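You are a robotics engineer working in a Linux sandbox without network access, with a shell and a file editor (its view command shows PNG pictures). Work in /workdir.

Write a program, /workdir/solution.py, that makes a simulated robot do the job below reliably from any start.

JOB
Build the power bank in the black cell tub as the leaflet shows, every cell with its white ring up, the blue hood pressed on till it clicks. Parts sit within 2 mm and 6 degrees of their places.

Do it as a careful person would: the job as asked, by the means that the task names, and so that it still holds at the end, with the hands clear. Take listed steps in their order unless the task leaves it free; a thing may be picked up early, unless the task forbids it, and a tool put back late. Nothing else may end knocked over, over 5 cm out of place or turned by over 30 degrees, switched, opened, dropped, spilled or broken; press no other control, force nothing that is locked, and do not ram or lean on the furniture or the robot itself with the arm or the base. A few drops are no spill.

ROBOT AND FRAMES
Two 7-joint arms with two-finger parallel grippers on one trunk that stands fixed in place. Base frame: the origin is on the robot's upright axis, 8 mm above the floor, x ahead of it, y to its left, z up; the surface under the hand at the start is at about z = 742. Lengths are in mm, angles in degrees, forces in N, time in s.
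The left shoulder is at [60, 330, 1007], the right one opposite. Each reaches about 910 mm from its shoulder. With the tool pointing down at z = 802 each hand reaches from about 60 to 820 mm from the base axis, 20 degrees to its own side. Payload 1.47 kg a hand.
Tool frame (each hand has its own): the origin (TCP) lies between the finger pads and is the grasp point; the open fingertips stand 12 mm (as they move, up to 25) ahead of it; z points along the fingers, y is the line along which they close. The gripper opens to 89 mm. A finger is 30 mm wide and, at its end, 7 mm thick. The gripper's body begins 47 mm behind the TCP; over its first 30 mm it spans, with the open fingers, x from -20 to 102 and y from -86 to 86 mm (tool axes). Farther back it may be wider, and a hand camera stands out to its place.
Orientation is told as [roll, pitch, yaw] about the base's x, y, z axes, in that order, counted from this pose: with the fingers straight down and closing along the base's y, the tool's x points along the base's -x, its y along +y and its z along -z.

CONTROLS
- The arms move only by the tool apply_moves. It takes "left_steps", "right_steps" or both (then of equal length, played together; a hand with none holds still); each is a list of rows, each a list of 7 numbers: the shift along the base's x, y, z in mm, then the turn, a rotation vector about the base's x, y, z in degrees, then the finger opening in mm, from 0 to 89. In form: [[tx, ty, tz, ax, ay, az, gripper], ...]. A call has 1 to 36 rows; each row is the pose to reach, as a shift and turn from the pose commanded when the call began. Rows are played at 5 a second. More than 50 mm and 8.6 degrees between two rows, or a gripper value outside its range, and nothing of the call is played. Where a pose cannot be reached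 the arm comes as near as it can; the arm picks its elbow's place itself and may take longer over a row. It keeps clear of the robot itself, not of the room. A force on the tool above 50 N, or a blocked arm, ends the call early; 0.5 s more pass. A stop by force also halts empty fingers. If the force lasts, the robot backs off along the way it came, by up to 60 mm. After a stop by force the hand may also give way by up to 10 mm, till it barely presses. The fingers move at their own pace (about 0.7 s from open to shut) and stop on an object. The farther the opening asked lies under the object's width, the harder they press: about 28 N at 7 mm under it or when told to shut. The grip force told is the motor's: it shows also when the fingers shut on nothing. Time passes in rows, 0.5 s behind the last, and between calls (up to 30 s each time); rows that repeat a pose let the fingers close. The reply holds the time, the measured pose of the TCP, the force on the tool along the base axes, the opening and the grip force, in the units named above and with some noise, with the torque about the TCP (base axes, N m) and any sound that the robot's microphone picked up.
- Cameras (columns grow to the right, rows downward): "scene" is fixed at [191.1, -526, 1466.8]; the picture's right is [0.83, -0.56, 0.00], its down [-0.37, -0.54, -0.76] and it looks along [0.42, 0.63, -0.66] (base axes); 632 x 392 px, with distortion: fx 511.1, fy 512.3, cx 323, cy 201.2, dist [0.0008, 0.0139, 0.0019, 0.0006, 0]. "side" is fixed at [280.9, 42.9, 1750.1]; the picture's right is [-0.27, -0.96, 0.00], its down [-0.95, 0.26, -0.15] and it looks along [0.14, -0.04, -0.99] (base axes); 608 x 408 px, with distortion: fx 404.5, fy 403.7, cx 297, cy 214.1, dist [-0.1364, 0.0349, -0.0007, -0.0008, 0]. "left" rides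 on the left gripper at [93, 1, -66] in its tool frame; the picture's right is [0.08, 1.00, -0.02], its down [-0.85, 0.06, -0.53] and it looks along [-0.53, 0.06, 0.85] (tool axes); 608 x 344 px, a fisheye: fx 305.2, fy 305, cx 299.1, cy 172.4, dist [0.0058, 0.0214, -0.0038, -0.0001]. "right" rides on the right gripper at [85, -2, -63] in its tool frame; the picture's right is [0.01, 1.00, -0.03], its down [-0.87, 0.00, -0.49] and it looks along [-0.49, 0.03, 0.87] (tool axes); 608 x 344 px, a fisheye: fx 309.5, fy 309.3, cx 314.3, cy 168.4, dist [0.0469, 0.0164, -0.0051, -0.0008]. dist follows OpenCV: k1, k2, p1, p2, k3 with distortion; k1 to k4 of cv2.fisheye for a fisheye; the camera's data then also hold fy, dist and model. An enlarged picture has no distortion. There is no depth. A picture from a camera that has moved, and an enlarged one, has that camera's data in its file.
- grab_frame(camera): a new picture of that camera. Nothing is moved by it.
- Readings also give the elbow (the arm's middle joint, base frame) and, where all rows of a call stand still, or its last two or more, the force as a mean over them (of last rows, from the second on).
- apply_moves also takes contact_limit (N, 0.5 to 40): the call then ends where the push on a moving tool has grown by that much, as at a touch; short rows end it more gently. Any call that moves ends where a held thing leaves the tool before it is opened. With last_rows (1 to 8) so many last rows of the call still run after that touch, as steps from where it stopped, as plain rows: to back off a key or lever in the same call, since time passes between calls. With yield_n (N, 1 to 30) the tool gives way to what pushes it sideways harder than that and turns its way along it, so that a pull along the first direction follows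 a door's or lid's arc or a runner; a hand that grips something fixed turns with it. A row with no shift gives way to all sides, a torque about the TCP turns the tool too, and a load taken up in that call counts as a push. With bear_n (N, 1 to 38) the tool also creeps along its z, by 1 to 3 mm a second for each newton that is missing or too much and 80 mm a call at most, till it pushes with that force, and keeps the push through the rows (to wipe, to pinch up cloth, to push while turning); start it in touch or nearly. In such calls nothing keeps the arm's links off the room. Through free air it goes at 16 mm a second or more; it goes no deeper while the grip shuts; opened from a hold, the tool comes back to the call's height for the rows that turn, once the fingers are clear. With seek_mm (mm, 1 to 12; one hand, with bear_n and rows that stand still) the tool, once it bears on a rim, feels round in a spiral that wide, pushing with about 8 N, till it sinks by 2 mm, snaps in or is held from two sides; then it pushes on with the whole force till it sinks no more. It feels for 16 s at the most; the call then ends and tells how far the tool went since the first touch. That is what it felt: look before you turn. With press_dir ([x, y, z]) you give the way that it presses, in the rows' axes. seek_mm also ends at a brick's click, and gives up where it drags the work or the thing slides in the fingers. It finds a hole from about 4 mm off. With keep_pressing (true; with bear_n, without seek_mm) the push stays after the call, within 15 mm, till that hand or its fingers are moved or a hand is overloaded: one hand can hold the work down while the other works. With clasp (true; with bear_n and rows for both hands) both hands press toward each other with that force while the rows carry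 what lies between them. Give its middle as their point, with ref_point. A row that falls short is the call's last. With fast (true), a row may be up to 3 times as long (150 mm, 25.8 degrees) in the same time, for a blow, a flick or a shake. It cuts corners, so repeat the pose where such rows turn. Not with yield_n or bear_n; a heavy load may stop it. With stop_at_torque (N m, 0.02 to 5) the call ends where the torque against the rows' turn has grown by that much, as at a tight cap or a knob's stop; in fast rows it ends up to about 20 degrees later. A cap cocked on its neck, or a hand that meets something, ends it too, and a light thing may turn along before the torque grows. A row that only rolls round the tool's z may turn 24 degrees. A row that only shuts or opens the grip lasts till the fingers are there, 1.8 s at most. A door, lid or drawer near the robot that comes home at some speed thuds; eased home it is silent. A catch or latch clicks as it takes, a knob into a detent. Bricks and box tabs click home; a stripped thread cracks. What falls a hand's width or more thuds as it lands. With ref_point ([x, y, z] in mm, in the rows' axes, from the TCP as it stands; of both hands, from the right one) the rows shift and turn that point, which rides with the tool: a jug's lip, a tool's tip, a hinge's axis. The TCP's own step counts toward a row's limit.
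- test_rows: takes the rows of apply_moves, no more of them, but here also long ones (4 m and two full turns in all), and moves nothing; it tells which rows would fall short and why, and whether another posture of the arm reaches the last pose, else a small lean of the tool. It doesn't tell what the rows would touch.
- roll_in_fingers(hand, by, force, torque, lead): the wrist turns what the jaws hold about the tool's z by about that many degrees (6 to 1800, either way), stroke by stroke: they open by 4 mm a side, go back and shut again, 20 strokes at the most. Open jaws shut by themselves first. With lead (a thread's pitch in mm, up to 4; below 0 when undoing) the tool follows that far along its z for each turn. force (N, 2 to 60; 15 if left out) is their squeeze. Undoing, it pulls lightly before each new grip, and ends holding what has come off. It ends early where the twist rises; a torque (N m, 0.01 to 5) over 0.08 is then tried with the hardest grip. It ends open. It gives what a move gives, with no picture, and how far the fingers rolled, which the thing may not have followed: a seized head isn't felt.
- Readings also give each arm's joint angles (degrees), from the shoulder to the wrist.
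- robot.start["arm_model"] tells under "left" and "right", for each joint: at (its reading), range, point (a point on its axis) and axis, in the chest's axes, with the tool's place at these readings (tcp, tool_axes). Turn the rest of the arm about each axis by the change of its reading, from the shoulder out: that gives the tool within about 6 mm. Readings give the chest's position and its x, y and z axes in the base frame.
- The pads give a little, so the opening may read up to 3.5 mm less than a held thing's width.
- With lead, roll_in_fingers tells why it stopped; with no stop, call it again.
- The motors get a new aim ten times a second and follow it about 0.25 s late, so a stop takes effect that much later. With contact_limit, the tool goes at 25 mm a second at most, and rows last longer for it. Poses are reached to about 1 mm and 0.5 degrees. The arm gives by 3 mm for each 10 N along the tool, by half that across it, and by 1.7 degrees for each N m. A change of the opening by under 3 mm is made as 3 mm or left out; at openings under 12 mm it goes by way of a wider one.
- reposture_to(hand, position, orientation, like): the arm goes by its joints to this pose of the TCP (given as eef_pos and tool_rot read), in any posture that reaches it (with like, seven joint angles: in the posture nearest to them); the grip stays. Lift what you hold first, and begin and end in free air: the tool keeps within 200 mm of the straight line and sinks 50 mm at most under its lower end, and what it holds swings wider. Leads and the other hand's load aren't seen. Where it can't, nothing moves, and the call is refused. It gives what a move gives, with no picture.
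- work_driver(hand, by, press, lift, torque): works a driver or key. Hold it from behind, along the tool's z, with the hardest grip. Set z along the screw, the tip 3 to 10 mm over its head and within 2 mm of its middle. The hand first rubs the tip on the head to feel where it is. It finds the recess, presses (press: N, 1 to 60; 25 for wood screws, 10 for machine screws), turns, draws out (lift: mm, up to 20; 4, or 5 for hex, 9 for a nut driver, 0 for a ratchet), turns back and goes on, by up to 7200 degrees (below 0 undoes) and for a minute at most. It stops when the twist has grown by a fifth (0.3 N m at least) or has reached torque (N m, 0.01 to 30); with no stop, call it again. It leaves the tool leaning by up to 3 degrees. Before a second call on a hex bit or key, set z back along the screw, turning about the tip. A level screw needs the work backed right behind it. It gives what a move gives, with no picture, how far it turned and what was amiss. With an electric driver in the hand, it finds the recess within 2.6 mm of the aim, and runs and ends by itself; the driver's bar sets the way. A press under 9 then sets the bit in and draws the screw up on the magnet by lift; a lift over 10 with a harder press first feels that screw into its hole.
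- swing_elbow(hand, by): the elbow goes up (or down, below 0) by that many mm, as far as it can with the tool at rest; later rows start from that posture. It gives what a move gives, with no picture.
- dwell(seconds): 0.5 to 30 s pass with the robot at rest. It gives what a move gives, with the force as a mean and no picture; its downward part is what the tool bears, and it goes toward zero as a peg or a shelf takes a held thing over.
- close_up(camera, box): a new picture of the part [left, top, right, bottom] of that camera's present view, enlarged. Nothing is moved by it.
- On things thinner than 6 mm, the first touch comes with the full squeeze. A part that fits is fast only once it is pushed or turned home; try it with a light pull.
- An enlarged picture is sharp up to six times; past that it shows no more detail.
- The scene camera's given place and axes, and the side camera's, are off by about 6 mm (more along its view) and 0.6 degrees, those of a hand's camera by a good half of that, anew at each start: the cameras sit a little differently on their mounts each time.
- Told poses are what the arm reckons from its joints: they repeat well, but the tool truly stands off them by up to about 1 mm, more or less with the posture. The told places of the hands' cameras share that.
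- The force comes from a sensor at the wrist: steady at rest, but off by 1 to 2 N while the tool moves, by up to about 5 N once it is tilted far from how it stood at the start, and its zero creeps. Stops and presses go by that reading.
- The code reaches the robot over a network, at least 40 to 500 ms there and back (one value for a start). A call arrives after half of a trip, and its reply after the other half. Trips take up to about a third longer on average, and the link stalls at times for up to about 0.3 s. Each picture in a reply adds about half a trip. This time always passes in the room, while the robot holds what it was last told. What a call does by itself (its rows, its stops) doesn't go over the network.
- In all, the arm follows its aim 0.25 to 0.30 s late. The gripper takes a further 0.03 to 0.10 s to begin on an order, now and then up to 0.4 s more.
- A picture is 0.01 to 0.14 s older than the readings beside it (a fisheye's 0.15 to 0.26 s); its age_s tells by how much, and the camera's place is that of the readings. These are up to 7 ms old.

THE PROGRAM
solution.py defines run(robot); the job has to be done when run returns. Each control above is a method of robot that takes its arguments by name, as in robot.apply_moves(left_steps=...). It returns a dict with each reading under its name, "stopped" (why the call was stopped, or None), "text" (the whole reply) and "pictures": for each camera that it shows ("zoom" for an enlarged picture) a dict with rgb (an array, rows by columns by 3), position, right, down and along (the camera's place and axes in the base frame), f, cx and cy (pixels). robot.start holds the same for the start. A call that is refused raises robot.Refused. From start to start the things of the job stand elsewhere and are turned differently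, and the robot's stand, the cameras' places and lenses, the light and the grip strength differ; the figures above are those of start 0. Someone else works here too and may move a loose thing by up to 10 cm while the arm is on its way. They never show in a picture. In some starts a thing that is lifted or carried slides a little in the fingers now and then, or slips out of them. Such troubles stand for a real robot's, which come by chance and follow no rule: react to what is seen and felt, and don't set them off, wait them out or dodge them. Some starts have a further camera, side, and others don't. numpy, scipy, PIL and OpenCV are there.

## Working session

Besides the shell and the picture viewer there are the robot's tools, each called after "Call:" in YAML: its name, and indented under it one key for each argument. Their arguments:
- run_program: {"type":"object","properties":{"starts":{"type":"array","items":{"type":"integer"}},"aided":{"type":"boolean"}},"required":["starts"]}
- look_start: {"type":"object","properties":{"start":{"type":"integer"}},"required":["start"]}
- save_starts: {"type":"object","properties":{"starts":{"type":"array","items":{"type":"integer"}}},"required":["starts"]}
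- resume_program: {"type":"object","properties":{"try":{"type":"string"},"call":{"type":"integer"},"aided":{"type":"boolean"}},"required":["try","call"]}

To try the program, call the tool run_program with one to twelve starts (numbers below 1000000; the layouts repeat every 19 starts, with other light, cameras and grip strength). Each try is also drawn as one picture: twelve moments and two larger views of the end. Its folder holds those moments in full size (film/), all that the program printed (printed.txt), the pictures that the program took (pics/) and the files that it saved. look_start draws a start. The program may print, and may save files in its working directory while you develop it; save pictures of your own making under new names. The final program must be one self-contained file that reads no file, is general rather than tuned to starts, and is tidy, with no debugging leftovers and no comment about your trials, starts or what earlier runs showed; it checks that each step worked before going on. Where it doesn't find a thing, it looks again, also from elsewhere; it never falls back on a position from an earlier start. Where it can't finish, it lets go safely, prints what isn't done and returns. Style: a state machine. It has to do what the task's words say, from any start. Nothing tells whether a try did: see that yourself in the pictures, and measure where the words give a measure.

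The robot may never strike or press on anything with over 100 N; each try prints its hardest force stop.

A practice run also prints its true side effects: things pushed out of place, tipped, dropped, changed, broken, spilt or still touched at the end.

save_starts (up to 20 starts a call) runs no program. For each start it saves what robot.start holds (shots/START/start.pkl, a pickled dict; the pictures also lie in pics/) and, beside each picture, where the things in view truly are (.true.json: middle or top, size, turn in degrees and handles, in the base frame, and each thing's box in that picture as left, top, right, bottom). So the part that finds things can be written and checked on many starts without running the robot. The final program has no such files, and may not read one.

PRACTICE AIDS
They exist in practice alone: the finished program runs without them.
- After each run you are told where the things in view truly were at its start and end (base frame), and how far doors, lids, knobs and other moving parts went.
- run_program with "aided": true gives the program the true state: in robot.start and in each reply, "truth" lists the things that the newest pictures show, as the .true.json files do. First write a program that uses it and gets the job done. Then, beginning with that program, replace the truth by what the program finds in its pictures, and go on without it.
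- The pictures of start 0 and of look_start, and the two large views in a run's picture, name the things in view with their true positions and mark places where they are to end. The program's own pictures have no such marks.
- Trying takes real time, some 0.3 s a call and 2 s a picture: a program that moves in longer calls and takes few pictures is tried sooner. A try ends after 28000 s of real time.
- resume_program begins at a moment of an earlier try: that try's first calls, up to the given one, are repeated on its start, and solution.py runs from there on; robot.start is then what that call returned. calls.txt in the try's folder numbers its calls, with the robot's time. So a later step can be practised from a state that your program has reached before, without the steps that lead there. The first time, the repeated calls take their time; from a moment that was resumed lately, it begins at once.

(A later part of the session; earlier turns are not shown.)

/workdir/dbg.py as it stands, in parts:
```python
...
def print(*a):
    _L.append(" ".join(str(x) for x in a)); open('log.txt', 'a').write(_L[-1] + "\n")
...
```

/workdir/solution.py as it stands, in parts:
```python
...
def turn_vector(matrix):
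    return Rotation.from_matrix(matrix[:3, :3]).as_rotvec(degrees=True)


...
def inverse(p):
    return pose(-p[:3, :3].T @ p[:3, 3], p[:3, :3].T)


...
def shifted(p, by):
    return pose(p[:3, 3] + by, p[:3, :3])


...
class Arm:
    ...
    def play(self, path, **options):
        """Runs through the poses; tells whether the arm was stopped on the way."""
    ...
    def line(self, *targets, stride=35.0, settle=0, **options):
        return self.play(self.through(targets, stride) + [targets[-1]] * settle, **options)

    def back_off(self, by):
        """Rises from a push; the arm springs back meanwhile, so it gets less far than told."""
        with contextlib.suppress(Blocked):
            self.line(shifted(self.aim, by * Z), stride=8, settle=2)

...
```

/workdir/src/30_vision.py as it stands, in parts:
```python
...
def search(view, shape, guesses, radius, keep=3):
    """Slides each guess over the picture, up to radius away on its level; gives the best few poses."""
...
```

```bash
cd /workdir && cat mk.sh dbg.py lg2.sh ed.py; grep -vn "close_up" runs/045_start146/calls.txt | awk '{print $1,$2,$4}' | sed 's/^[0-9]*://' | sed -n '250,480p' | paste - - - - -
```

```text
#!/bin/sh
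cd /workdir; if [ "$1" = final ]; then cat src/*.py > solution.py; else cat src/*.py dbg.py $1 > solution.py; fi; python -c "import solution"


# ======== development hooks
import pickle, time, builtins, traceback
np.set_printoptions(suppress=True, linewidth=200, precision=2)
_L = []; _V = []; _B = []
def print(*a):
    _L.append(" ".join(str(x) for x in a)); open('log.txt', 'a').write(_L[-1] + "\n")
def _draw(v, sh, P, label):
    im = (255 * (np.clip(v.rgb[..., ::-1], 0, 255) / 255) ** .8).astype(np.uint8).copy()
    if P is not None:
        e = visible_edges(v, sh, P)
        if len(e.points):
            g, c = match_edges(v, e, 4)
            for p, gg, k in zip(e.pixels, g, c):
                cv2.circle(im, tuple(int(t) for t in np.rint(p * 16)), 22, (0, 255, 0) if k > .2 and abs(gg) < 2 else (0, 0, 255), -1, cv2.LINE_AA, 4)
    cv2.putText(im, label, (4, 22), 0, .7, (0, 255, 255), 2)
    return im
def _keep(tag, v, sh, guess, f):
    n = len(_V); _V.append(0)
    cv2.imwrite('v%03d.jpg' % n, _draw(v, sh, f.pose, '%d %s %.2f %d' % (n, tag, f.score, f.seen)))
    pic = dict(v.picture); pic['rgb'] = cv2.imencode('.png', pic['rgb'])[1]
    pickle.dump((tag, pic, v.camera, getattr(v, 'tool', None), [(p.__dict__, w) for p, w in v.blinds], {**sh.__dict__, 'prisms': [p.__dict__ for p in sh.prisms]}, guess, f.pose), open('v%03d.pkl' % n, 'wb'))
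    d = None if f.pose is None or guess is None else (f.pose[:3, 3] - guess[:3, 3], turn_vector(f.pose @ inverse(guess)))
    print('   v%d' % n, tag, '%.2f' % f.score, f.seen, *(d or ()))
import sys as _sys
_loc, _fit, _rec, _play = locate, fit_pose, Bench.sightings, Arm.play
def locate(view, shape, place, *a, **k):
    f = _loc(view, shape, place, *a, **k)
    who = _sys._getframe(1).f_code.co_name
    if who in ('measure', 'audit') or who == 'gone' and f.score < .5: _keep('loc' if who == 'measure' else who, view, shape, place, f)
    return f
def fit_pose(views, shape, guess, *a, **k):
    f = _fit(views, shape, guess, *a, **k); who = _sys._getframe(1).f_code.co_name
    if who == 'stray': _keep('stray', views[1], shape, guess, f)
    if who in ('measure_hold', 'feel_height', 'adjust', 'stray'): _keep(who[-4:], views[0], shape, guess, f)
    return f
_two, _best = from_two_sides, best_fit
def from_two_sides(views, shape, places):
    f = _two(views, shape, places)
    if _sys._getframe(1).f_code.co_name == 'measure':
        print('   joint %.2f' % f.score, *(() if f.pose is None else (f.pose[:3, 3], 'axis', f.pose[:3, 2], 'yaw %.2f' % heading(f.pose[:3, 0]))))
    return f
def best_fit(fits):
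    f = _best(fits); fr = _sys._getframe(1)
    if fr.f_code.co_name == 'examine' and 'by_its_ends' in traceback.extract_stack(fr, 1)[0].line:
        for v in fr.f_locals['views']: _keep('exa', v, fr.f_locals['thing'].shape, None, f)
        for g in sorted(fr.f_locals['fits'], key=lambda g: -g.score)[:8:2]:
            if g.pose is not None: print('    hyp %.2f' % g.score, g.seen, apply(g.pose, fr.f_locals['thing'].shape.middle).round(), g.pose[:3, 2])
    return f
def _rec2(self, thing, view, point, *a, **k):
    f = _rec(self, thing, view, point, *a, **k)
    if _sys._getframe(1).f_code.co_name == 'spot': _keep('rec' + 'L' * a[2] + ' ' + thing.kind + str(point[:2].round()), view, thing.shape, None, _best(f))
    return f
Bench.sightings = _rec2
def _play2(self, path, **o):
    b = _B[0]; h = self.heard
    try: return _play(self, path, **o)
    except Slipped:
        P = self.tool @ b.hold; print('  SLIPAT', apply(P, b.part.shape.middle).round(), 'foot %.0f' % (apply(P, b.part.shape.corners)[:, 2].min() - b.bench.table)); raise
    finally:
        if b.now in ('insert', 'press', 'grasp', 'set_down') or self.reading['stopped']:
            if b.now in ('insert',): d = inverse(b.goal) @ self.tool @ b.hold; rel = (d[:3, 3], turn_vector(d))
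            elif b.now == 'press': rel = (apply(inverse(b.goal), self.tool[:3, 3]) - Z * (tip_reach(0) + b.part.shape.height),)
            else: rel = (self.tool[:3, 3] - path[-1][:3, 3], turn_vector(self.tool @ inverse(path[-1])))
            extra = [l for l in self.reading['text'].splitlines() if not l.startswith(('left', 'right', 'time_s', 'chest'))]
            print('     mv', *rel, 'F', self.force, 'w', self.width, *o.values(), ' '.join(extra).replace('the force on the tool changed by as much as was asked','touch').replace('the commanded pose is now the measured one','')[:200])
Arm.play = _play2
_T = []
def _true(kind, near):
    c = [t for t in _T if t['name'].endswith(kind)]
    if not c: return ''
    t = min(c, key=lambda t: length(np.array(t['centre']) - near)); return 'true-est %s tilt %s' % ((np.array(t['centre']) - near).round(1), t.get('tilt'))
_mh = Builder.measure_hold
def _mh2(self):
    h = self.hold; _mh(self); m = self.part.shape.middle; d = apply(self.hold, m) - apply(h, m); a = turn_vector(self.hold @ inverse(h))
    P = self.arm.tool @ self.hold
    print('  SLID' if length(d) > 2 or length(a) > 3 else '  hold', d.round(1), a.round(1), 'tilt %.0f' % angle_between(P[:3, 2], Z), _true(self.part.kind, apply(P, m)))
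Builder.measure_hold = _mh2
_st = Builder.stray
def _st2(self):
    r = _st(self); print('  STRAY %.2f' % r)
    vs = []
    for v in self.views:
        pic = dict(v.picture); pic['rgb'] = cv2.imencode('.png', pic['rgb'])[1]
        vs.append((pic, v.camera, [(p.__dict__, w) for p, w in v.blinds]))
    pickle.dump((vs, self.part.pose, self.bank.pose, self.bank.scale, [STEPS.index(s) for s in self.done], STEPS.index(self.step), r, list(_T)), open('stray%03d.pkl' % len(_V), 'wb'))
    return r
Builder.stray = _st2
_low = Builder.lowered
def _low2(self, way):
    t = time.process_time(); r = _low(self, way)
    print('  CARRY %.1fs' % (time.process_time() - t), *['%.0f' % (apply(p @ self.hold, self.part.shape.corners)[:, 2].min() - self.bench.table) for p in r]); return r
Builder.lowered = _low2
DROPS = {}
_go = Builder.go
def _go2(self, target):
    a = self.arm; n = STEPS.index(self.step)
    if a.holding and self.now == 'align' and n in DROPS:
        share, lean, up = DROPS.pop(n); rng = np.random.default_rng(int(self.bench.table * 100) + n)
        at = a.aim[:3, 3] + (target - a.aim)[:3, 3] * share; at[2] = max(target[2, 3] * (share > .9), self.bench.table + 135 + 50 * (self.part.shape.height > 50))
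        R = a.aim[:3, :3]
        if share == 0: at[2] = a.aim[2, 3] + up
        if lean:
            at[:2] = self.planner.stops(self.part)[0][:2, 3]
            R = min((turn(Z * y) @ DOWN @ turn(Y * lean) for y in range(0, 360, 20)), key=lambda R: a.strain(pose(at, R)) + rng.random())
        a.travel(self.clear_above(pose(at + [*rng.normal(0, 4, 2), 0], R), 5), self.bench.table + (230 if lean else 150 if share else 0))
        a.holding, a.load = False, []; a.grip(a.width + 14); a.pause(1.5); print('DROPPED', self.part.kind, at.round(), lean); raise Slipped()
    return _go(self, target)
Builder.go = _go2
def _wrap(name):
    f = getattr(Builder, name)
    def g(self):
        self.now = name; a = self.bench.working
        print('%s %s %s t=%.0f cpu=%.0f' % (name.upper(), self.step.kind if self.step else '', a.name if a else '', a.reading['time_s'] if a else 0, time.process_time()), np.round(a.joints[:3]) if a else '')
        try: r = f(self)
        except (Blocked, Slipped, Stuck): raise
        except Exception: print('Setback: CRASH', traceback.format_exc()); raise
        if name == 'survey':
            print('  scale %.4f table %.1f' % (self.bench.scale, self.bench.table), [(x.name, (inverse(x.told_mount) @ x.mount)[:3, 3]) for x in self.bench.ready])
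        if name == 'check' and self.part.pose is not None:
            off = inverse(self.goal) @ self.part.pose; print('RESULT', self.part.kind, self.part.middle - apply(self.goal, self.part.shape.middle), turn_vector(off).round(1))
        if name in ('audit', 'search'): print('  done', [STEPS.index(s) for s in self.done], 'lost', [t.kind for t in self.bench.lost])
        if name == 'examine' and self.part.pose is not None: print('  EXAMINED', self.part.middle, 'axis', self.part.pose[:3, 2], _true(self.part.kind, self.part.middle))
        if name == 'plan' and r in (State.APPROACH, State.ALIGN, State.SET_DOWN):
            m = self.move; g0, g1 = m.start @ m.grip.tool, m.end @ m.grip.tool
            print('  ', m.grip.arm.name, 'w%.0f' % m.grip.width, 'rough' * m.grip.rough, 'final', m.final, *[x for g_ in (g0, g1) for x in (g_[:3, 3].round(), 'lean', lean_and_yaw(g_)[0][:2].round(), 'yaw %.0f' % lean_and_yaw(g_)[1], 'strain %.1f' % m.grip.arm.strain(g_))])
        return r
    setattr(Builder, name, g)
for _s in State:
    if _s is not State.DONE: _wrap(_s.name.lower())
def run(robot):
    cu = robot.close_up
    class R:
        def __getattr__(s, n): return getattr(robot, n)
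        def test_rows(s, **k):
            r = robot.test_rows(**k)
            if 'fall short' in r['text']: print('  SHORT', ' '.join(r['text'].split())[:230], *[np.round(a.joints) for a in _B[0].bench.arms])
            return r
        def close_up(s, **k):
            r = cu(**k); _T[:] = r.get('truth') or []; return r
    b = Builder(R()); b.now = ''; _B.append(b)
    if 'setup' in globals(): setup(b, np.random.default_rng(int(abs(sum(robot.start['left_eef_pos'])) * 10) + int(robot.start['pictures']['scene']['rgb'].sum())))
    try: b.run()
    except Exception: print(traceback.format_exc())
    builtins.print("\n".join([l for l in _L[:-1] if l.startswith('Setback')][-8:] + _L[-1:])[-700:])
#!/bin/sh
# lg2.sh run pattern before after [nth]
n=$(grep -n "$2" runs/$1/log.txt | sed -n "${5:-1}p" | cut -d: -f1)
sed -n "$((n>$3 ? n-$3 : 1)),$((n+$4))p" runs/$1/log.txt | grep -v "^CHOOSE\|^PLAN" | sed 's/  */ /g; s/; the commanded pose now lies.*//; s/ cpu=.*//; s/\[ /[/g; s/ \]/]/g; s/stopped in row/STOP/; s/(the readings.*//' | cut -c1-${W:-150}
def sub(f,*pairs):
    import glob
    f=glob.glob(f'/workdir/src/{f}*.py')[0] if f[0].isdigit() else '/workdir/'+f
    s=open(f).read()
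    for a,b in zip(pairs[::2],pairs[1::2]):
        if isinstance(a,tuple):
            i=s.index(a[0]); j=s.index(a[1],i+1) if a[1] else len(s); s=s[:i]+b+s[j:]
        else:
            assert a in s,(f,a); s=s.replace(a,b)
    open(f,'w').write(s)
356 510.6 apply_moves	357 512.4 apply_moves	358 515.0 apply_moves	359 516.3 apply_moves	360 517.7 apply_moves
361 518.7 apply_moves	362 520.5 apply_moves	364 523.2 apply_moves	366 524.4 test_rows	367 528.4 apply_moves
369 528.7 test_rows	370 530.9 apply_moves	372 534.5 test_rows	373 537.5 apply_moves	375 540.1 apply_moves
377 542.2 apply_moves	378 543.9 apply_moves	379 545.8 apply_moves	380 547.2 apply_moves	381 547.6 test_rows
382 552.0 apply_moves	384 554.5 apply_moves	387 556.1 apply_moves	388 557.9 apply_moves	389 560.2 apply_moves
390 561.6 apply_moves	391 563.0 apply_moves	392 564.8 apply_moves	394 567.4 apply_moves	396 568.5 test_rows
397 573.4 apply_moves	399 573.6 test_rows	400 576.1 apply_moves	402 590.8 test_rows	403 593.9 apply_moves
405 596.2 apply_moves	407 598.7 apply_moves	408 600.5 apply_moves	409 602.5 apply_moves	410 603.9 apply_moves
411 604.4 test_rows	412 610.3 apply_moves	414 612.5 apply_moves	415 615.0 apply_moves	416 616.5 apply_moves
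417 618.3 apply_moves	418 618.9 test_rows	419 626.7 apply_moves	420 627.6 apply_moves	422 628.6 apply_moves
423 629.9 swing_elbow	424 630.0 test_rows	425 632.2 apply_moves	427 637.0 test_rows	428 640.8 apply_moves
430 643.3 apply_moves	432 645.6 apply_moves	433 647.4 apply_moves	434 649.0 apply_moves	435 650.4 apply_moves
436 651.0 test_rows	437 655.8 apply_moves	439 658.6 apply_moves	442 660.4 apply_moves	443 662.6 apply_moves
444 665.4 apply_moves	445 671.7 apply_moves	446 673.4 apply_moves	447 674.9 apply_moves	448 676.7 apply_moves
450 679.2 apply_moves	452 679.7 test_rows	453 684.3 apply_moves	454 687.4 apply_moves	455 688.4 apply_moves
456 689.5 apply_moves	457 690.5 apply_moves	458 691.5 apply_moves	459 692.5 apply_moves	460 693.6 apply_moves
461 694.6 apply_moves	462 695.6 apply_moves	463 696.6 apply_moves	464 697.7 apply_moves	465 698.7 apply_moves
466 699.6 apply_moves	467 701.5 apply_moves	468 704.1 apply_moves	469 704.2 test_rows	470 708.9 apply_moves
471 710.1 apply_moves	472 711.8 swing_elbow	473 711.9 test_rows	474 717.1 apply_moves	476 719.8 apply_moves
478 721.3 apply_moves	479 722.6 swing_elbow	480 722.7 test_rows	481 724.9 apply_moves	483 725.9 test_rows
484 730.9 apply_moves	485 731.0 grab_frame	506 751.8 apply_moves	507 753.0 swing_elbow	508 753.2 test_rows
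509 757.8 apply_moves	510 758.6 apply_moves	511 760.2 swing_elbow	512 760.3 test_rows	513 765.4 apply_moves
514 765.5 grab_frame	536 826.3 test_rows	537 828.7 apply_moves	538 828.8 grab_frame	558 878.1 test_rows
559 882.3 apply_moves	560 883.1 apply_moves	561 884.3 swing_elbow	562 885.2 apply_moves	563 886.1 swing_elbow
564 886.2 test_rows	565 891.1 apply_moves	566 891.2 grab_frame	585 940.3 apply_moves	586 941.7 swing_elbow
587 941.9 test_rows	588 944.9 apply_moves	589 945.0 grab_frame	610 999.0 test_rows	611 1003.7 apply_moves
612 1003.8 test_rows	613 1009.0 apply_moves	614 1009.1 grab_frame	636 1067.7 test_rows	637 1070.7 apply_moves
638 1070.8 grab_frame	658 1119.4 test_rows	659 1123.5 apply_moves	660 1124.3 apply_moves	661 1125.4 swing_elbow
662 1126.2 apply_moves	663 1127.2 swing_elbow	664 1127.3 test_rows	665 1131.9 apply_moves	666 1132.0 grab_frame
685 1178.1 apply_moves	686 1179.5 swing_elbow	687 1179.6 test_rows	688 1183.6 apply_moves	
```

View /workdir/runs/045_start146/film.png

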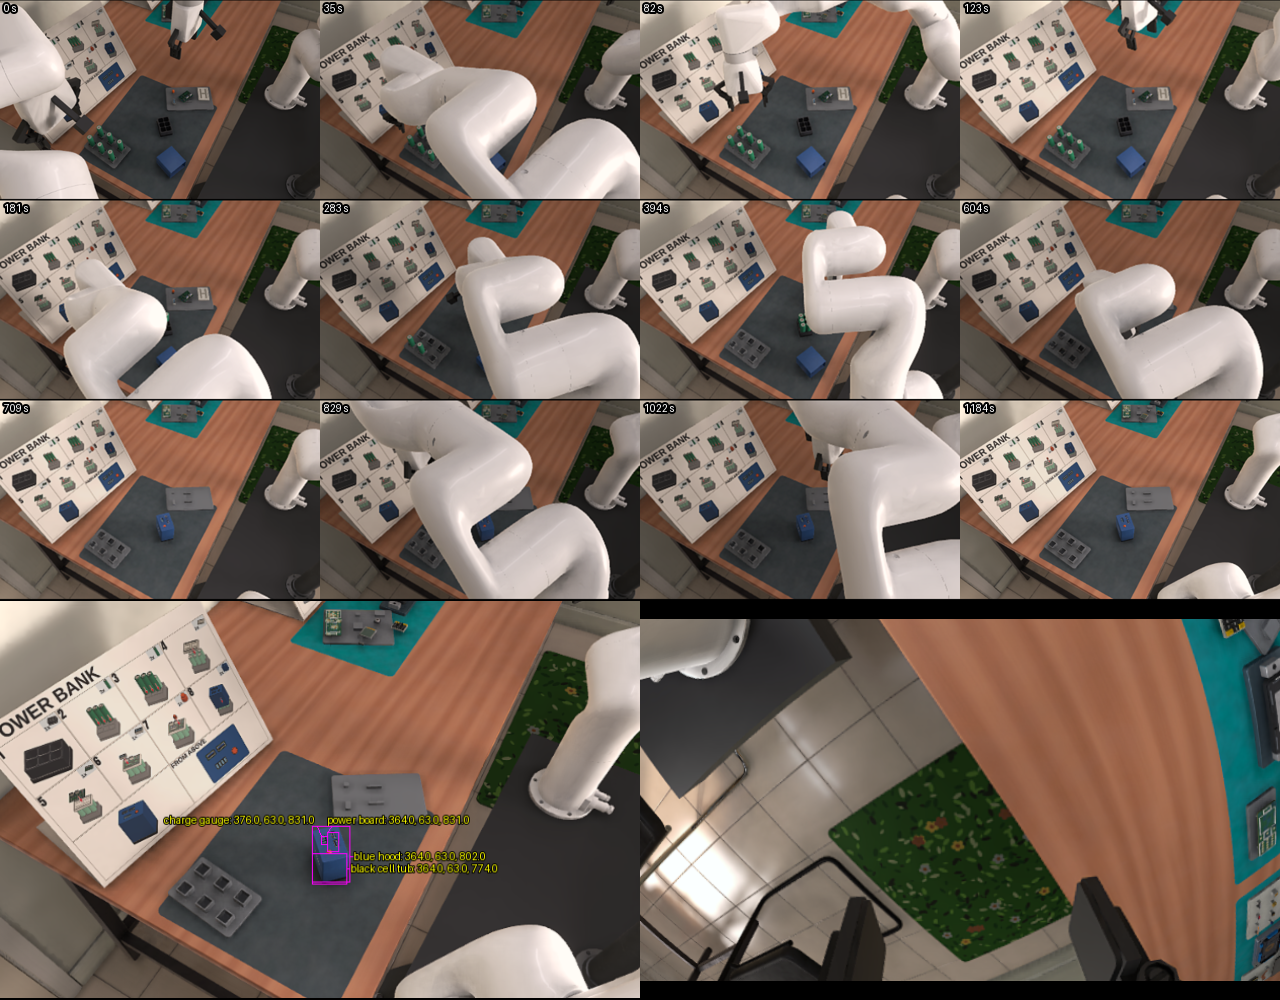

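```bash
cd /workdir && cat > presstest.py <<'EOF'


def run(robot):
    np.set_printoptions(suppress=True, precision=1)
    arm = Arm(robot, "left"); arm.opening = 0.0
    free = arm.force; t0 = arm.tool
    print('joints', arm.joints, 'pos', t0[:3,3], 'rot', arm.reading['left_tool_rot'], free)
    arm.line(shifted(arm.aim, -23 * Z), stride=2, contact_limit=4)
    def log(): print((arm.tool - t0)[:3, 3], turn_vector(arm.tool @ inverse(t0)), 'F', arm.force - free, 'T', np.array(arm.reading['left_wrist_torque']), arm.heard, (arm.reading['stopped'] or '')[:60])
    log()
    try:
        for i in range(24):
            push = arm.force - free
            if push[2] > (15 if "snap" in arm.heard else 41):
                break
            arm.aim = arm.tool
            arm.play([shifted(arm.aim, [0.12 * push[0], 0.12 * push[1], -2.0 if push[2] < 34 else -1.0])] * 2)
            log()
    except Blocked as e:
        log()
    arm.back_off(45)
EOF
cat src/*.py presstest.py > solution.py; grep -h "^PRESS hood" -A14 runs/042_start1{19,20,21}/log.txt | cut -c1-150 | head -60
```

```text
PRESS hood right t=805 cpu=85 [11. 17.  8.]
     mv [ 0.36  0.3  19.3 ] F [ 0.  -0.1 -0.8] w 0.0 
     mv [-0.04 -0.    0.3 ] F [-0.1  0.1  0.1] w 0.0 4 stopped in row 12 (right hand): touch; the commanded pose now lies on the row's line, as far al
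     mv [-0.34 -0.1   0.1 ] F [-1.  -0.3  2.7] w 0.0 
     mv [-0.44 -0.    0.  ] F [-1.1 -0.3  5.4] w 0.0 
     mv [-0.94 -0.2   0.1 ] F [-2.2 -0.6  7.9] w 0.0 
     mv [-1.04 -0.4   0.  ] F [-1.9 -1.3 11. ] w 0.0 
     mv [-0.74 -0.3  -1.1 ] F [-3.6 -2.4 13.7] w 0.0 heard: snap
     mv [-1.14 -0.5  -1.1 ] F [-4.2 -2.4 16.7] w 0.0 
     mv [ 1.15  1.1  32.8 ] F [ 0.  -0.1 -1. ] w 0.0 
PLAN hood right t=821 cpu=85 [14. 20. 10.]
FINISH hood right t=821 cpu=85 [14. 20. 10.]
The power bank is built.
--
PRESS hood right t=866 cpu=98 [ 19. -10.  24.]
     mv [-0.41  0.06 18.67] F [ 0.6 -0.6 -0.4] w 0.0 
     mv [-0.13 -0.05 -0.13] F [ 0.6 -0.4  0.7] w 0.0 4 stopped in row 12 (right hand): touch; the commanded pose now lies on the row's line, as far al
     mv [ 0.13  0.07 -0.33] F [-0.4 -1.3  4. ] w 0.0 
     mv [ 0.2   0.25 -0.43] F [-0.4 -2.4  8.1] w 0.0 
     mv [ 0.43  0.28 -0.53] F [-1.6 -2.  11.6] w 0.0 
     mv [ 1.39  0.55 -0.83] F [-3.  -3.2 15.3] w 0.0 
     mv [ 1.52  0.61 -0.83] F [-1.7 -3.8 17.5] w 0.0 
     mv [ 0.23  0.03 -1.73] F [-5.2 -6.1 22.5] w 0.0 heard: snap
     mv [-1.99 -0.73 33.07] F [ 0.3 -0.6  0. ] w 0.0 
PLAN hood right t=885 cpu=98 [14. -1. 28.]
FINISH hood right t=885 cpu=98 [14. -1. 28.]
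The power bank is built.
--
PRESS hood left t=762 cpu=102 [ 34. -23.  -2.]
     mv [ 1.49 -0.04 19.87] F [0.3 0.4 0. ] w 0.0 
     mv [ 0.87 -0.2  -0.03] F [0.2 0.4 0.6] w 0.0 4 stopped in row 12 (left hand): touch; the commanded pose now lies on the row's line, as far along 
     mv [ 0.59 -0.24 -0.23] F [-0.8  1.1  4.1] w 0.0 
     mv [ 0.39 -0.34 -0.33] F [-1.3  1.2  8.2] w 0.0 
     mv [-0.03 -0.4  -0.33] F [-2.4  1.9 11.7] w 0.0 
     mv [-0.45 -0.46 -0.53] F [-2.9  2.1 15.6] w 0.0 
     mv [-0.55 -0.76 -0.53] F [-2.4  1.3 17. ] w 0.0 
     mv [-1.03 -0.91 -0.83] F [-3.   1.4 20.4] w 0.0 
     mv [-1.57 -1.13 -0.83] F [-3.2  1.3 23.5] w 0.0 
     mv [-1.13 -0.71 -1.53] F [-3.6  3.8 26.3] w 0.0 heard: snap
     mv [ 3.11  1.12 29.47] F [ 0.2  0.2 -0.1] w 0.0 
PLAN hood left t=780 cpu=102 [ 21. -13.  14.]
FINISH hood left t=780 cpu=102 [ 21. -13.  14.]
The power bank is built.
```

Call:
resume_program:
  try: "045_start146"
  call: 453

```text
start 146: the program ran to its end; ended at 699 s after 12 calls; force stops 0; side effects: none; picture: runs/046_start146/film.png
truly, at the start (base frame, mm): black cell tub middle [375.0, 46.0, 774.0], turned 134.0 degrees; green round cell middle [458.0, 243.0, 796.0], turned -86.0 degrees; green round cell middle [455.0, 199.0, 796.0], turned 27.0 degrees; green round cell middle [503.0, 240.0, 796.0], turned 13.0 degrees; green round cell middle [499.0, 195.0, 796.0], turned 128.0 degrees; green round cell middle [548.0, 237.0, 796.0], turned 178.0 degrees; green round cell middle [544.0, 192.0, 796.0], turned 167.0 degrees; white contact frame middle [323.0, -160.0, 770.0], turned 122.0 degrees; power board middle [374.0, -110.0, 779.0], turned 73.0 degrees; charge gauge middle [398.0, -64.0, 777.0], turned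 -56.0 degrees; orange push button middle [426.0, -105.0, 779.0], turned -8.0 degrees; blue hood middle [287.0, 155.0, 782.0], turned 71.0 degrees; grey board rest middle [361.0, -117.0, 767.0], turned -56.0 degrees; grey cell rack middle [501.0, 218.0, 769.0], turned -94.0 degrees; leaflet middle [747.0, 74.0, 900.0], turned -97.0 degrees
truly, at the end (base frame, mm): black cell tub middle [375.0, 49.0, 774.0], turned 133.0 degrees; green round cell middle [355.0, 56.0, 793.0], turned -39.0 degrees; green round cell middle [381.0, 28.0, 793.0], turned -13.0 degrees; green round cell middle [382.0, 56.0, 793.0], turned 55.0 degrees; green round cell middle [368.0, 42.0, 793.0], turned 167.0 degrees; green round cell middle [368.0, 69.0, 793.0], turned -146.0 degrees; green round cell middle [395.0, 41.0, 793.0], turned -58.0 degrees; white contact frame middle [375.0, 49.0, 823.0], turned -47.0 degrees; power board middle [375.0, 48.0, 831.0], turned 133.0 degrees; charge gauge middle [388.0, 47.0, 831.0], turned -47.0 degrees; orange push button middle [370.0, 64.0, 833.0], turned -87.0 degrees; blue hood middle [375.0, 49.0, 802.0], turned 133.0 degrees; grey board rest middle [361.0, -117.0, 767.0], turned -56.0 degrees; grey cell rack middle [501.0, 218.0, 769.0], turned -94.0 degrees; leaflet middle [747.0, 74.0, 900.0], turned -97.0 degrees
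joints [14.3, -2.7, 27.3, 134.7, 1.6, 47.7, 83.2] pos [374.5  49.3 881.9] rot [0.0, 0.1, -137.3] [0.1 0.1 0. ]
[  0.2   0.3 -19.8] [-0.1  0.1  0. ] F [-0.3 -0.7  0.5] T [ 0.1  0.  -0. ]  stopped in row 12 (left hand): the force on the tool changed
[  0.5   0.1 -19.9] [-0.1  0.  -0. ] F [-1.6  0.5  4.4] T [ 0.1  0.  -0. ]  
[  0.7   0.  -20. ] [-0.1  0.  -0. ] F [-3.1  1.9  8.7] T [ 0.1  0.1 -0. ]  
[  0.6  -0.1 -20.1] [-0.1 -0.1 -0. ] F [-2.2  2.3 11.8] T [ 0.1  0.1 -0.1]  
[  0.9  -0.6 -20.1] [-0.2 -0.2 -0.1] F [-3.   3.  15.6] T [ 0.1  0.1 -0. ]  
[  1.   -0.8 -20.2] [-0.3 -0.3 -0.1] F [-3.3  2.7 17.3] T [ 0.1  0.1 -0. ]  
[  1.   -0.7 -20.3] [-0.4 -0.3 -0.1] F [-4.1  3.  21. ] T [ 0.1  0.1 -0. ]  
[  1.1  -0.7 -20.3] [-0.4 -0.3 -0.1] F [-5.7  4.5 25.6] T [ 0.1  0.2 -0. ]  
[  1.1  -0.6 -20.4] [-0.5 -0.5 -0.1] F [-6.2  4.4 29. ] T [ 0.1  0.2 -0. ]  
[  0.8  -0.3 -20.7] [-0.7 -0.6 -0.1] F [-6.2  5.1 33.3] T [-0.   0.1 -0.1] heard: snap
```

```bash
cd /workdir && cat src/60*.py; cat > peek.py <<'EOF'


def run(robot):
    s = robot.start
    print([l for l in s['text'].splitlines() if not l.startswith(('right', 'chest', 'left_joint', 'left_elbow'))])
EOF
cat src/*.py peek.py > solution.py
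```

```text
# ---------------------------------------------------------------- choosing hands and grips

# The leaflet's steps. seat: the part's place in the tub. entry: how far above that it starts to go in.
# release: how far above it the fingers let go. slack: how far above it the part may stop and still be in.
# guides: the parts of the bank that it has to fit.
Step = namedtuple("Step", "kind seat entry release slack guides")
STEPS = [Step("cell", (x, y, 3.0), 27.0, 14.5, 20.0, ("tub",)) for x, y in POCKETS] + [
    Step("frame", (0, 0, 63.0), 5.0, 0, 2.2, ("tub", "cell")),
    Step("board", (0, 0, 70.0), 2.2, 0, 1.2, ("frame",)),
    Step("gauge", (*GAUGE_SEAT, 71.6), 2.7, 0, 1.4, ("board",)),
    Step("button", (*BUTTON_SEAT, 71.6), 2.7, 0.7, 1.7, ("board",)),
    Step("hood", (0, 0, 8.8), 61.2, 0, 7.0, ("frame", "board", "gauge", "button"))]

# Tries at getting a part in: its shift along the tool's x and y, and the push.
PROBES = [(0, 0, 4), (0, 0, 5), (0, 0, 10)] + [(x, y, 6) for x, y in (
    (0.8, 0), (-0.8, 0), (0, 0.8), (0, -0.8), (1.6, 0), (-1.6, 0), (1, 1), (-1, -1), (1, -1), (-1, 1))]

# Ways to hold a part, the best first. width: between the fingers. yaw: the closing line's angle to the part's y.
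# point: what lies between the fingertips. aside: how far that is off their middle. past: how far they pass it.
# leans: the fingers' angles to the part's z.
Hold = namedtuple("Hold", "width yaw point leans aside past", defaults=((0,), 0, 0))
HOLDS = {
    "cell": [Hold(18.4, 0, (0, 0, 52)), Hold(18.4, 0, (0, 0, 46), (45, 60), 0, -4),
             Hold(18.4, 0, (0, 0, 34), (90,), 0, 6), Hold(18.4, 0, (0, 0, 60), (30, 60, 90), 0, 3),
             Hold(18.4, 0, (0, 0, 19), (120, 135), 0, -4), Hold(18.4, 0, (0, 0, 6), (90, 120), 0, 3),
             Hold(18.4, 0, (0, 0, 13), (180,))],
    "frame": [Hold(64.9, 90, (0, 0, 1.5)), Hold(44.5, 0, (0, 0, 1.5)), Hold(44.5, 0, (22, 0, 2.5)),
              Hold(64.9, 90, (0, 15, 3)), Hold(44.5, 0, (23, 0, 8.2), (113,), -15),
              Hold(44.5, 0, (15, 0, 6), (180,)), Hold(64.9, 90, (0, 10, 6), (180,))],
    "board": [Hold(5.8, 0, (-7.5, 10, 5.5)), Hold(56.0, 90, (0, 12, 0.8), (100,), -6, 3),
              Hold(56.0, 90, (0, -12, 0.8), (-100,), -6, 3), Hold(56.0, 90, (0, 8, 0.8), (162,), 0, 7)],
    "gauge": [Hold(22.0, 90, (0, -3.5, 3.0)), Hold(22.0, 90, (0, 0, 3.7), (90, -90), -11.5, 4.0),
              Hold(22.0, 90, (0, 0, 3.7), (180,), -11, 2)],
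    "button": [Hold(11.0, 0, (0, 0, 2.8), aside=8.5), Hold(11.0, 0, (0, 0, 2.8), aside=-8.5),
               Hold(11.0, 0, (0, 0, 4), (90,), -11.5, 4.0), Hold(11.0, 0, (0, 0, 6), (180,), -11)],
    "hood": [Hold(48.6, 0, (0, 0, 54)), Hold(69.0, 90, (0, 0, 54), (0, 30, 45, 60, -30, -45, -60), 0, 3),
             Hold(69.0, 90, (0, 0, 40), (90, -90)), Hold(48.6, 0, (0, 0, 54), (45, -45, 90, -90), 0, -6),
             Hold(69.0, 90, (0, 0, 20), (135, -135, 180))],
}
# Let go on the table at these leans, the parts settle on the face below.
SELF_RIGHTING = {"gauge": 26.0, "button": 28.0, "frame": 70.0, "board": 65.0}
Grip = namedtuple("Grip", "arm tool width upright rank rough", defaults=(False,))
Move = namedtuple("Move", "grip start end final")


def grips(kind, scale, arms):
    for arm, (rank, hold), flip in itertools.product(arms, enumerate(HOLDS[kind]), (0, 180)):
        for lean in hold.leans:
            axes = turn(Z * hold.yaw) @ turn(Y * lean) @ turn(Z * flip) @ DOWN
            tcp = np.array(hold.point) * scale + axes @ [-hold.aside, 0, hold.past - tip_reach(hold.width * scale)]
            yield Grip(arm, pose(tcp, axes), hold.width * scale, lean == 0, rank)


@functools.cache
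def spins(kind):
    return [pose(axes=turn(Z * 360 * k / SPIN[kind])) for k in range(SPIN[kind])]


def turned_like(kind, place, like):
    """A round part's pose, turned about its own axis to be nearest to the other pose."""
    if SPIN[kind] <= 2:
        return place
    return place @ pose(axes=turn(Z * heading(place[:3, :3].T @ like[:3, 0])))


def nearest_face(thing):
    """The face on which the thing would come to rest, and its axes then."""
    ups = [(face, thing.pose[:3, :3] @ (face @ spin[:3, :3])[2])
           for face in FACES[thing.kind] for spin in spins(thing.kind)]
    face, up = max(ups, key=lambda pair: pair[1][2])
    return face, turn(swing(up, Z)) @ thing.pose[:3, :3]


def wide_opening(width):
    return min(width + 11, OPEN)


def narrow_opening(width):
    return max(width + (5 if width > 15 else 4), 12.5)


class Bank(Thing):
    """The tub with the parts that are in it so far."""

    def __init__(self, place, scale, level):
        super().__init__("tub", None, place)
        self.scale, self.level, self.parts = scale, level, []
        self.fill([])

    def fill(self, steps):
        self.parts = [("tub", (0, 0, 0))] + [(step.kind, step.seat) for step in steps]
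        kinds = [kind for kind, _ in self.parts if kind not in ("gauge", "button")]
        self.hues = list(dict.fromkeys(HUES[kind][0] for kind in kinds[::-1]))
        self.spin, self.shape = 1 if steps else SPIN["tub"], self.shape_of(HUES)

    def seat(self, step):
        return self.pose @ pose(np.array(step.seat) * self.scale)

    def shape_of(self, kinds):
        return Shape([part for part in self.parts if part[0] in kinds], self.scale)

    def blinds_for(self, kinds):
        """What hides those of its parts: the ones that were put on them."""
        order = [kind for kind, _ in self.parts]
        later = set(order[order.index(kinds[0]):]) - set(kinds)
        return self.shape_of(later).blinds(self.pose) if later else []


class Planner:
    """Finds the easiest way to bring a part to its seat, if need be by setting it down and taking it anew."""
    REGRIP = 4.0

    def __init__(self, bench):
        self.bench, self.random = bench, np.random.default_rng(0)
        self.grips = {kind: list(grips(kind, bench.scale, bench.ready)) for kind in HOLDS}

    @staticmethod
    def effort(grip, place, opening, obstacles):
        tool = place @ grip.tool
        strain = grip.arm.strain(tool) if tool[2, 2] < -0.35 and abs(tool[2, 1]) < 0.6 else np.inf
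        if np.isinf(strain):
            return strain
        hand = [box(*span, tool) for span in finger_spans(grip.width)[:2]] + grip.arm.boxes(tool, opening)
        if grip.width < 25:
            hand[0] = box([-15, -opening / 2, -20], [15, opening / 2, tip_reach(grip.width)], tool)
        margins = [-0.7] * 6 + ([1, 1, 1, 1] if grip.rough else [2, 2, 5, 5]) + [8, 15, 6, 8, 15]
        spare = (box_gaps(hand, obstacles) - margins).min()
        return np.inf if spare < 0 else strain + 2 / (1 + spare / 3) + abs(grip.arm.posture(tool)[2] - 180) / 900

    def efforts(self, thing, place, opening, obstacles, bias=lambda tool: 0.0, eased=lambda place, grip: place):
        """For each grip: the least effort over the turns that leave the part looking the same, and the part's pose."""
        results = []
        for grip in self.grips[thing.kind]:
            places = [eased(place @ spin, grip) for spin in spins(thing.kind)]
            efforts = [self.effort(grip, p, opening(grip.width), obstacles) + bias(p @ grip.tool) for p in places]
            results.append((min(efforts) + 0.15 * grip.rank, places[np.argmin(efforts)]))
        return np.array([effort for effort, _ in results]), [place for _, place in results]

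    def free_spots(self, thing):
        bench = self.bench
        hull = cv2.convexHull(np.array(bench.outline, np.float32))
        grid = np.array([(x, y) for x in np.arange(240.0, 720, 15) for y in np.arange(-300.0, 300, 15)
                         if cv2.pointPolygonTest(hull, (x, y), True) > -25])
        posts = [box([x - 1, y - 1, bench.table], [x + 1, y + 1, bench.table + 60]) for x, y in grid]
        room = box_gaps(posts, bench.obstacles(thing)[1:])
        order = np.argsort(np.abs(grid - [480, 0]).sum(1) / 8 - np.minimum(room, 90))
        return spaced(grid[order][room[order] > thing.shape.size / 2.5 + 6], 70, 6)

    def stops(self, thing):
        """Poses on free spots of the table in which the thing could be set down."""
        nearest = nearest_face(thing)[0]
        faces = [UPRIGHT] + [nearest] * (nearest is not UPRIGHT)
        faces += [face for face in FACES[thing.kind][1:2] if nearest is ON_HEAD and face is not ON_HEAD]
        return [thing.shape.resting(x, y, self.bench.table, turn(Z * yaw) @ face) for x, y in self.free_spots(thing)
                for face in faces for yaw in range(0, 360 // (SPIN[thing.kind] if face is UPRIGHT else 1), 30)]

    def plan(self, thing, seat, doubt, jams, held_by=None, by_table=False):
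        """The next move, or None.

        With doubt, as after a setback, near equals of the best way get their turn.
        The tool poses in which the part has jammed are shunned.
        """
        options, obstacles = self.grips[thing.kind], self.bench.obstacles(thing)

        def chance(_):
            return doubt * self.random.random()

        def at_the_seat(tool):
            from_behind = 0.6 * (1 + tool[:3, 0] @ seat[:3, 1]) if thing.kind == "cell" else 0
            return chance(tool) + from_behind + 1.5 * sum(length(turn_vector(tool @ inverse(jam))) < 15 for jam in jams)

        def eased(place, grip):
            lean = swing((place @ grip.tool)[:3, 2], -Z)
            if thing.kind not in SELF_RIGHTING or length(lean) < 70 or place[2, 2] < -0.3:
                return place
            axes = turn(unit(lean) * SELF_RIGHTING[thing.kind]) @ place[:3, :3]
            return thing.shape.resting(*apply(place, thing.shape.middle)[:2], self.bench.table, axes)

        taking, starts = self.efforts(thing, thing.pose, wide_opening, obstacles, chance)
        taking += [0.3 * (grip.arm is not self.bench.working) for grip in options]
        if held_by:
            taking = np.array([0 if grip is held_by else np.inf for grip in options])
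        seating, ends = self.efforts(thing, seat, narrow_opening, obstacles, at_the_seat)
        seating += [0 if grip.upright else np.inf for grip in options]
        direct = taking + seating + (np.inf if by_table else 0)
        stops = self.stops(thing) if direct.min() > 2 * self.REGRIP else []
        if stops:
            setting, places = zip(*(self.efforts(thing, stop, narrow_opening, obstacles, eased=eased)
                                    for stop in stops))
            retaking = np.array([self.efforts(thing, stop, wide_opening, obstacles)[0] for stop in stops])
            onward = seating
            for _ in range(3):
                by_stop = np.array(setting) + (retaking + onward).min(1, keepdims=True) + self.REGRIP
                onward = np.minimum(seating, by_stop.min(0))
            stop, best = np.unravel_index((taking + by_stop).argmin(), by_stop.shape)
            if taking[best] + by_stop[stop, best] < direct.min():
                return Move(options[best], starts[best], places[stop][best], False)
        best = direct.argmin()
        return Move(options[best], starts[best], ends[best], True) if np.isfinite(direct[best]) else None

    def pinches(self, thing):
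        """Rough grips from above on any stretch of the thing; skew, tapering, shallow or lopsided ones rank last."""
        points = apply(thing.pose, thing.shape.filling()) - thing.middle
        depths = (15, 10, 6) if SPIN[thing.kind] <= 2 else thing.shape.half[0] + np.array([7, 4.5, 3.2])
        for yaw, lean in itertools.product(range(0, 360, 15), (0, -7, 7, -20, 20)):
            axes = turn(Z * yaw) @ turn(Y * lean) @ DOWN
            local = points @ axes
            asides = np.linspace(local[:, 0].min() - 10, local[:, 0].max() + 10, 9)
            for aside, depth in itertools.product(asides, depths):
                tips = local[np.abs(local[:, 0] - aside) < 15, 2].min() + depth
                between, around = (local[(np.abs(local[:, 0] - aside) < 15 + more) & (local[:, 2] < tips + more)]
                                   for more in (0, 4))
                low, high = between[:, 1].min(), between[:, 1].max()
                if 4 < high - low < 72:
                    one, other = (between[np.abs(between[:, 1] - y) < 1.2][:, ::2] for y in (low, high))
                    offset = np.maximum(one.min(0) - other.max(0), other.min(0) - one.max(0)).clip(0)
                    skew = length(offset) / (high - low)
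                    taper = np.ptp(around[:, 1]) - (high - low)
                    rank = 40 * skew + 6 * taper + 60 / depth + abs(aside) / 3 + abs(lean) / 10
                    tcp = thing.middle + axes @ [aside, (low + high) / 2, tips - tip_reach(high - low)]
                    for arm in self.bench.ready:
                        yield Grip(arm, inverse(thing.pose) @ pose(tcp, axes), high - low, False, rank, True)

    def clearing(self, thing, doubt):
        """A move that takes the thing out of an awkward place and lays it on a free spot, or None."""
        obstacles, ways = self.bench.obstacles(thing), []
        for grip in sorted(self.pinches(thing), key=lambda grip: grip.rank):
            effort = self.effort(grip, thing.pose, wide_opening(grip.width), obstacles) if len(ways) < 30 else np.inf
            if np.isfinite(effort):
                ways.append((effort + 0.15 * grip.rank + doubt * self.random.random(), grip))
        axes = nearest_face(thing)[1], thing.pose[:3, :3]
        ends = [(2 * index, thing.shape.resting(x, y, self.bench.table, turn(Z * yaw) @ axes[index]))
                for x, y in self.free_spots(thing)[:3] for index in (0, 1) for yaw in (0, 90, -90)]
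        moves = [(effort + extra + self.effort(grip, end, narrow_opening(grip.width), obstacles),
                  Move(grip, thing.pose, end, False)) for effort, grip in ways for extra, end in ends]
        return min([(1e6, None), *moves], key=lambda move: move[0])[1]
```

Call:
resume_program:
  try: "045_start146"
  call: 466

```text
start 146: the program ran to its end; ended at 700 s after 0 calls; force stops 1, the hardest at 50 N; side effects: none; picture: runs/047_start146/film.png
truly, at the start (base frame, mm): black cell tub middle [375.0, 46.0, 774.0], turned 134.0 degrees; green round cell middle [458.0, 243.0, 796.0], turned -86.0 degrees; green round cell middle [455.0, 199.0, 796.0], turned 27.0 degrees; green round cell middle [503.0, 240.0, 796.0], turned 13.0 degrees; green round cell middle [499.0, 195.0, 796.0], turned 128.0 degrees; green round cell middle [548.0, 237.0, 796.0], turned 178.0 degrees; green round cell middle [544.0, 192.0, 796.0], turned 167.0 degrees; white contact frame middle [323.0, -160.0, 770.0], turned 122.0 degrees; power board middle [374.0, -110.0, 779.0], turned 73.0 degrees; charge gauge middle [398.0, -64.0, 777.0], turned -56.0 degrees; orange push button middle [426.0, -105.0, 779.0], turned -8.0 degrees; blue hood middle [287.0, 155.0, 782.0], turned 71.0 degrees; grey board rest middle [361.0, -117.0, 767.0], turned -56.0 degrees; grey cell rack middle [501.0, 218.0, 769.0], turned -94.0 degrees; leaflet middle [747.0, 74.0, 900.0], turned -97.0 degrees
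truly, at the end (base frame, mm): black cell tub middle [375.0, 49.0, 774.0], turned 133.0 degrees; power board middle [376.0, 48.0, 831.0], turned 133.0 degrees; charge gauge middle [388.0, 47.0, 831.0], turned -47.0 degrees; orange push button middle [370.0, 64.0, 833.0], turned -87.0 degrees; blue hood middle [375.0, 49.0, 802.0], turned 133.0 degrees; grey board rest middle [361.0, -117.0, 767.0], turned -56.0 degrees; grey cell rack middle [501.0, 218.0, 769.0], turned -94.0 degrees; leaflet middle [747.0, 74.0, 900.0], turned -97.0 degrees
['time_s: 699.6', 'left_eef_pos: [375.9, 48.9, 861.2]', 'left_tool_rot: [0.9, 0.0, -137.4]', 'left_contact_force: [-0.3, 0.1, 1.5]', 'left_wrist_torque: [0.04, 0.1, -0.01]', 'left_grip_width: 0.0', 'left_grasp_force: 22.8', "left joints allow a turn about the tool's z of: [250.0, -90.0]", 'heard: snap', 'stops so far: 1, the hardest at 50 N', 'stopped in row 2 (left hand): the force on the tool passed its limit at 50 N (the readings are from after the stop); the commanded pose is now the measured one']
```

```bash
cd /workdir && python - <<'EOF'
import glob,re
rows=[]
for f in sorted(glob.glob('runs/0[2-4]*/log.txt')):
    L=open(f).read().splitlines()
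    for i,l in enumerate(L):
        if 'snap' in l and l.strip().startswith('mv'):
            def F(l):
                m=re.search(r'F \[([^\]]*)\]',l); return [float(x) for x in m.group(1).split()] if m else None
            p=re.search(r'mv \[([^\]]*)\]',l).group(1).split()
            rows.append((F(l)[2],f.split('/')[1],F(L[i-1]),F(l),p)); break
rows.sort(reverse=True)
print(len(rows)); print([round(r[0]) for r in rows])
for r in rows[:14]: print(r[1:])
EOF
grep -l "didn't go home" runs/*/printed.txt
```

```text
86
[28, 28, 27, 27, 27, 26, 26, 26, 26, 25, 25, 25, 24, 24, 24, 23, 23, 23, 23, 22, 22, 22, 22, 22, 22, 21, 21, 21, 21, 21, 21, 20, 20, 20, 20, 20, 20, 20, 19, 19, 19, 19, 19, 18, 18, 18, 18, 18, 18, 18, 18, 17, 17, 17, 17, 16, 16, 16, 16, 15, 15, 15, 15, 14, 14, 14, 14, 14, 14, 14, 14, 13, 13, 13, 13, 13, 12, 12, 12, 12, 12, 12, 11, 11, 11, 11]
('037_start42', [-2.2, -1.9, 28.2], [-3.0, -1.6, 27.9], ['-0.31', '-2.42', '-2.11'])
('030_start1', [-1.7, 2.4, 25.2], [-1.9, 3.6, 27.7], ['-0.32', '-2.85', '-3.02'])
('042_start123', [-2.1, -0.1, 22.7], [-5.2, -2.1, 27.3], ['1.76', '-1.95', '-2.44'])
('033_start42', [-2.2, -1.3, 26.3], [-3.1, -2.2, 27.2], ['0.27', '-3.22', '-0.64'])
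('038_start99', [-2.2, -3.7, 24.9], [-2.7, -3.5, 26.6], ['0.27', '-1.77', '-1.66'])
('037_start66', [-3.2, -0.8, 22.2], [-4.7, -2.5, 26.5], ['1.17', '-1.32', '-0.63'])
('035_start66', [-2.8, -0.7, 22.5], [-3.5, -1.8, 26.5], ['3.11', '-1.66', '-1.35'])
('042_start121', [-3.2, 1.3, 23.5], [-3.6, 3.8, 26.3], ['-1.13', '-0.71', '-1.53'])
('038_start104', [-2.5, -1.5, 21.7], [-4.2, -3.6, 26.0], ['1.96', '-0.87', '-2.09'])
('032_start29', [0.9, 2.2, 22.3], [0.2, 4.6, 25.2], ['-2.', '1.68', '-2.12'])
('025_start13', [-3.5, -4.1, 22.7], [-3.7, -3.6, 25.2], ['-0.24', '0.34', '-1.78'])
('032_start26', [-2.4, -3.7, 21.9], [-2.0, -4.9, 25.0], ['0.46', '-1.01', '-1.9'])
('037_start47', [-1.9, 3.1, 22.3], [-1.5, 3.3, 23.6], ['-1.3', '-2.48', '-1.78'])
('033_start46', [-1.2, -2.3, 19.5], [-3.3, -3.4, 23.6], ['2.56', '1.41', '-1.77'])
```

```bash
cd /workdir && sed -e 's/0\.12/0.25/g; s/-2.0 if push\[2\] < 34/-2.0 if push[2] < 24/' presstest.py > p2.py && cat src/*.py p2.py > solution.py
```

```text
(no output)
```

Call:
resume_program:
  try: "045_start146"
  call: 453

```text
start 146: the program ran to its end; ended at 699 s after 12 calls; force stops 0; side effects: none; picture: runs/048_start146/film.png
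truly, at the start (base frame, mm): black cell tub middle [375.0, 46.0, 774.0], turned 134.0 degrees; green round cell middle [458.0, 243.0, 796.0], turned -86.0 degrees; green round cell middle [455.0, 199.0, 796.0], turned 27.0 degrees; green round cell middle [503.0, 240.0, 796.0], turned 13.0 degrees; green round cell middle [499.0, 195.0, 796.0], turned 128.0 degrees; green round cell middle [548.0, 237.0, 796.0], turned 178.0 degrees; green round cell middle [544.0, 192.0, 796.0], turned 167.0 degrees; white contact frame middle [323.0, -160.0, 770.0], turned 122.0 degrees; power board middle [374.0, -110.0, 779.0], turned 73.0 degrees; charge gauge middle [398.0, -64.0, 777.0], turned -56.0 degrees; orange push button middle [426.0, -105.0, 779.0], turned -8.0 degrees; blue hood middle [287.0, 155.0, 782.0], turned 71.0 degrees; grey board rest middle [361.0, -117.0, 767.0], turned -56.0 degrees; grey cell rack middle [501.0, 218.0, 769.0], turned -94.0 degrees; leaflet middle [747.0, 74.0, 900.0], turned -97.0 degrees
truly, at the end (base frame, mm): black cell tub middle [376.0, 48.0, 774.0], turned 133.0 degrees; power board middle [376.0, 48.0, 831.0], turned 132.0 degrees; charge gauge middle [388.0, 47.0, 831.0], turned -47.0 degrees; orange push button middle [370.0, 64.0, 833.0], turned -87.0 degrees; blue hood middle [376.0, 48.0, 802.0], turned 133.0 degrees; grey board rest middle [361.0, -117.0, 767.0], turned -56.0 degrees; grey cell rack middle [501.0, 218.0, 769.0], turned -94.0 degrees; leaflet middle [747.0, 74.0, 900.0], turned -97.0 degrees
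joints [14.3, -2.7, 27.3, 134.7, 1.6, 47.7, 83.2] pos [374.5  49.3 881.9] rot [0.0, 0.1, -137.3] [0.1 0.1 0. ]
[  0.5   0.  -19.8] [-0.1  0.1  0. ] F [ 0.  -0.6  0.7] T [ 0.1  0.  -0. ]  stopped in row 12 (left hand): the force on the tool changed
[  0.6  -0.2 -19.9] [-0.1 -0.1 -0. ] F [-1.3  0.4  4.2] T [0.1 0.  0. ]  
[  0.8  -0.4 -20. ] [-0.1 -0.1 -0.1] F [-3.   2.   8.9] T [ 0.1  0.1 -0. ]  
[  0.8  -0.5 -20.1] [-0.1 -0.1 -0. ] F [-2.   2.3 12. ] T [ 0.1  0.1 -0.1]  
[  0.8  -0.6 -20. ] [-0.3 -0.3 -0. ] F [-2.1  1.8 14.9] T [ 0.1  0.1 -0. ]  
[  1.1  -0.9 -20.2] [-0.4 -0.4 -0. ] F [-2.6  1.8 18.4] T [ 0.1  0.1 -0. ]  
[  1.3  -0.9 -20.2] [-0.6 -0.5 -0.1] F [-2.4  1.2 19.8] T [ 0.   0.1 -0. ]  
[  1.4  -1.4 -20.5] [-0.7 -0.8 -0. ] F [-1.5  1.1 22.4] T [ 0.   0.1 -0. ]  
[  1.6  -1.8 -20.8] [-0.7 -1.  -0. ] F [-1.2  0.4 25. ] T [ 0.   0.1 -0. ]  
[  1.1  -0.9 -21.3] [-0.8 -0.9 -0.1] F [-2.2  1.3 26.7] T [ 0.   0.1 -0. ] heard: snap
```

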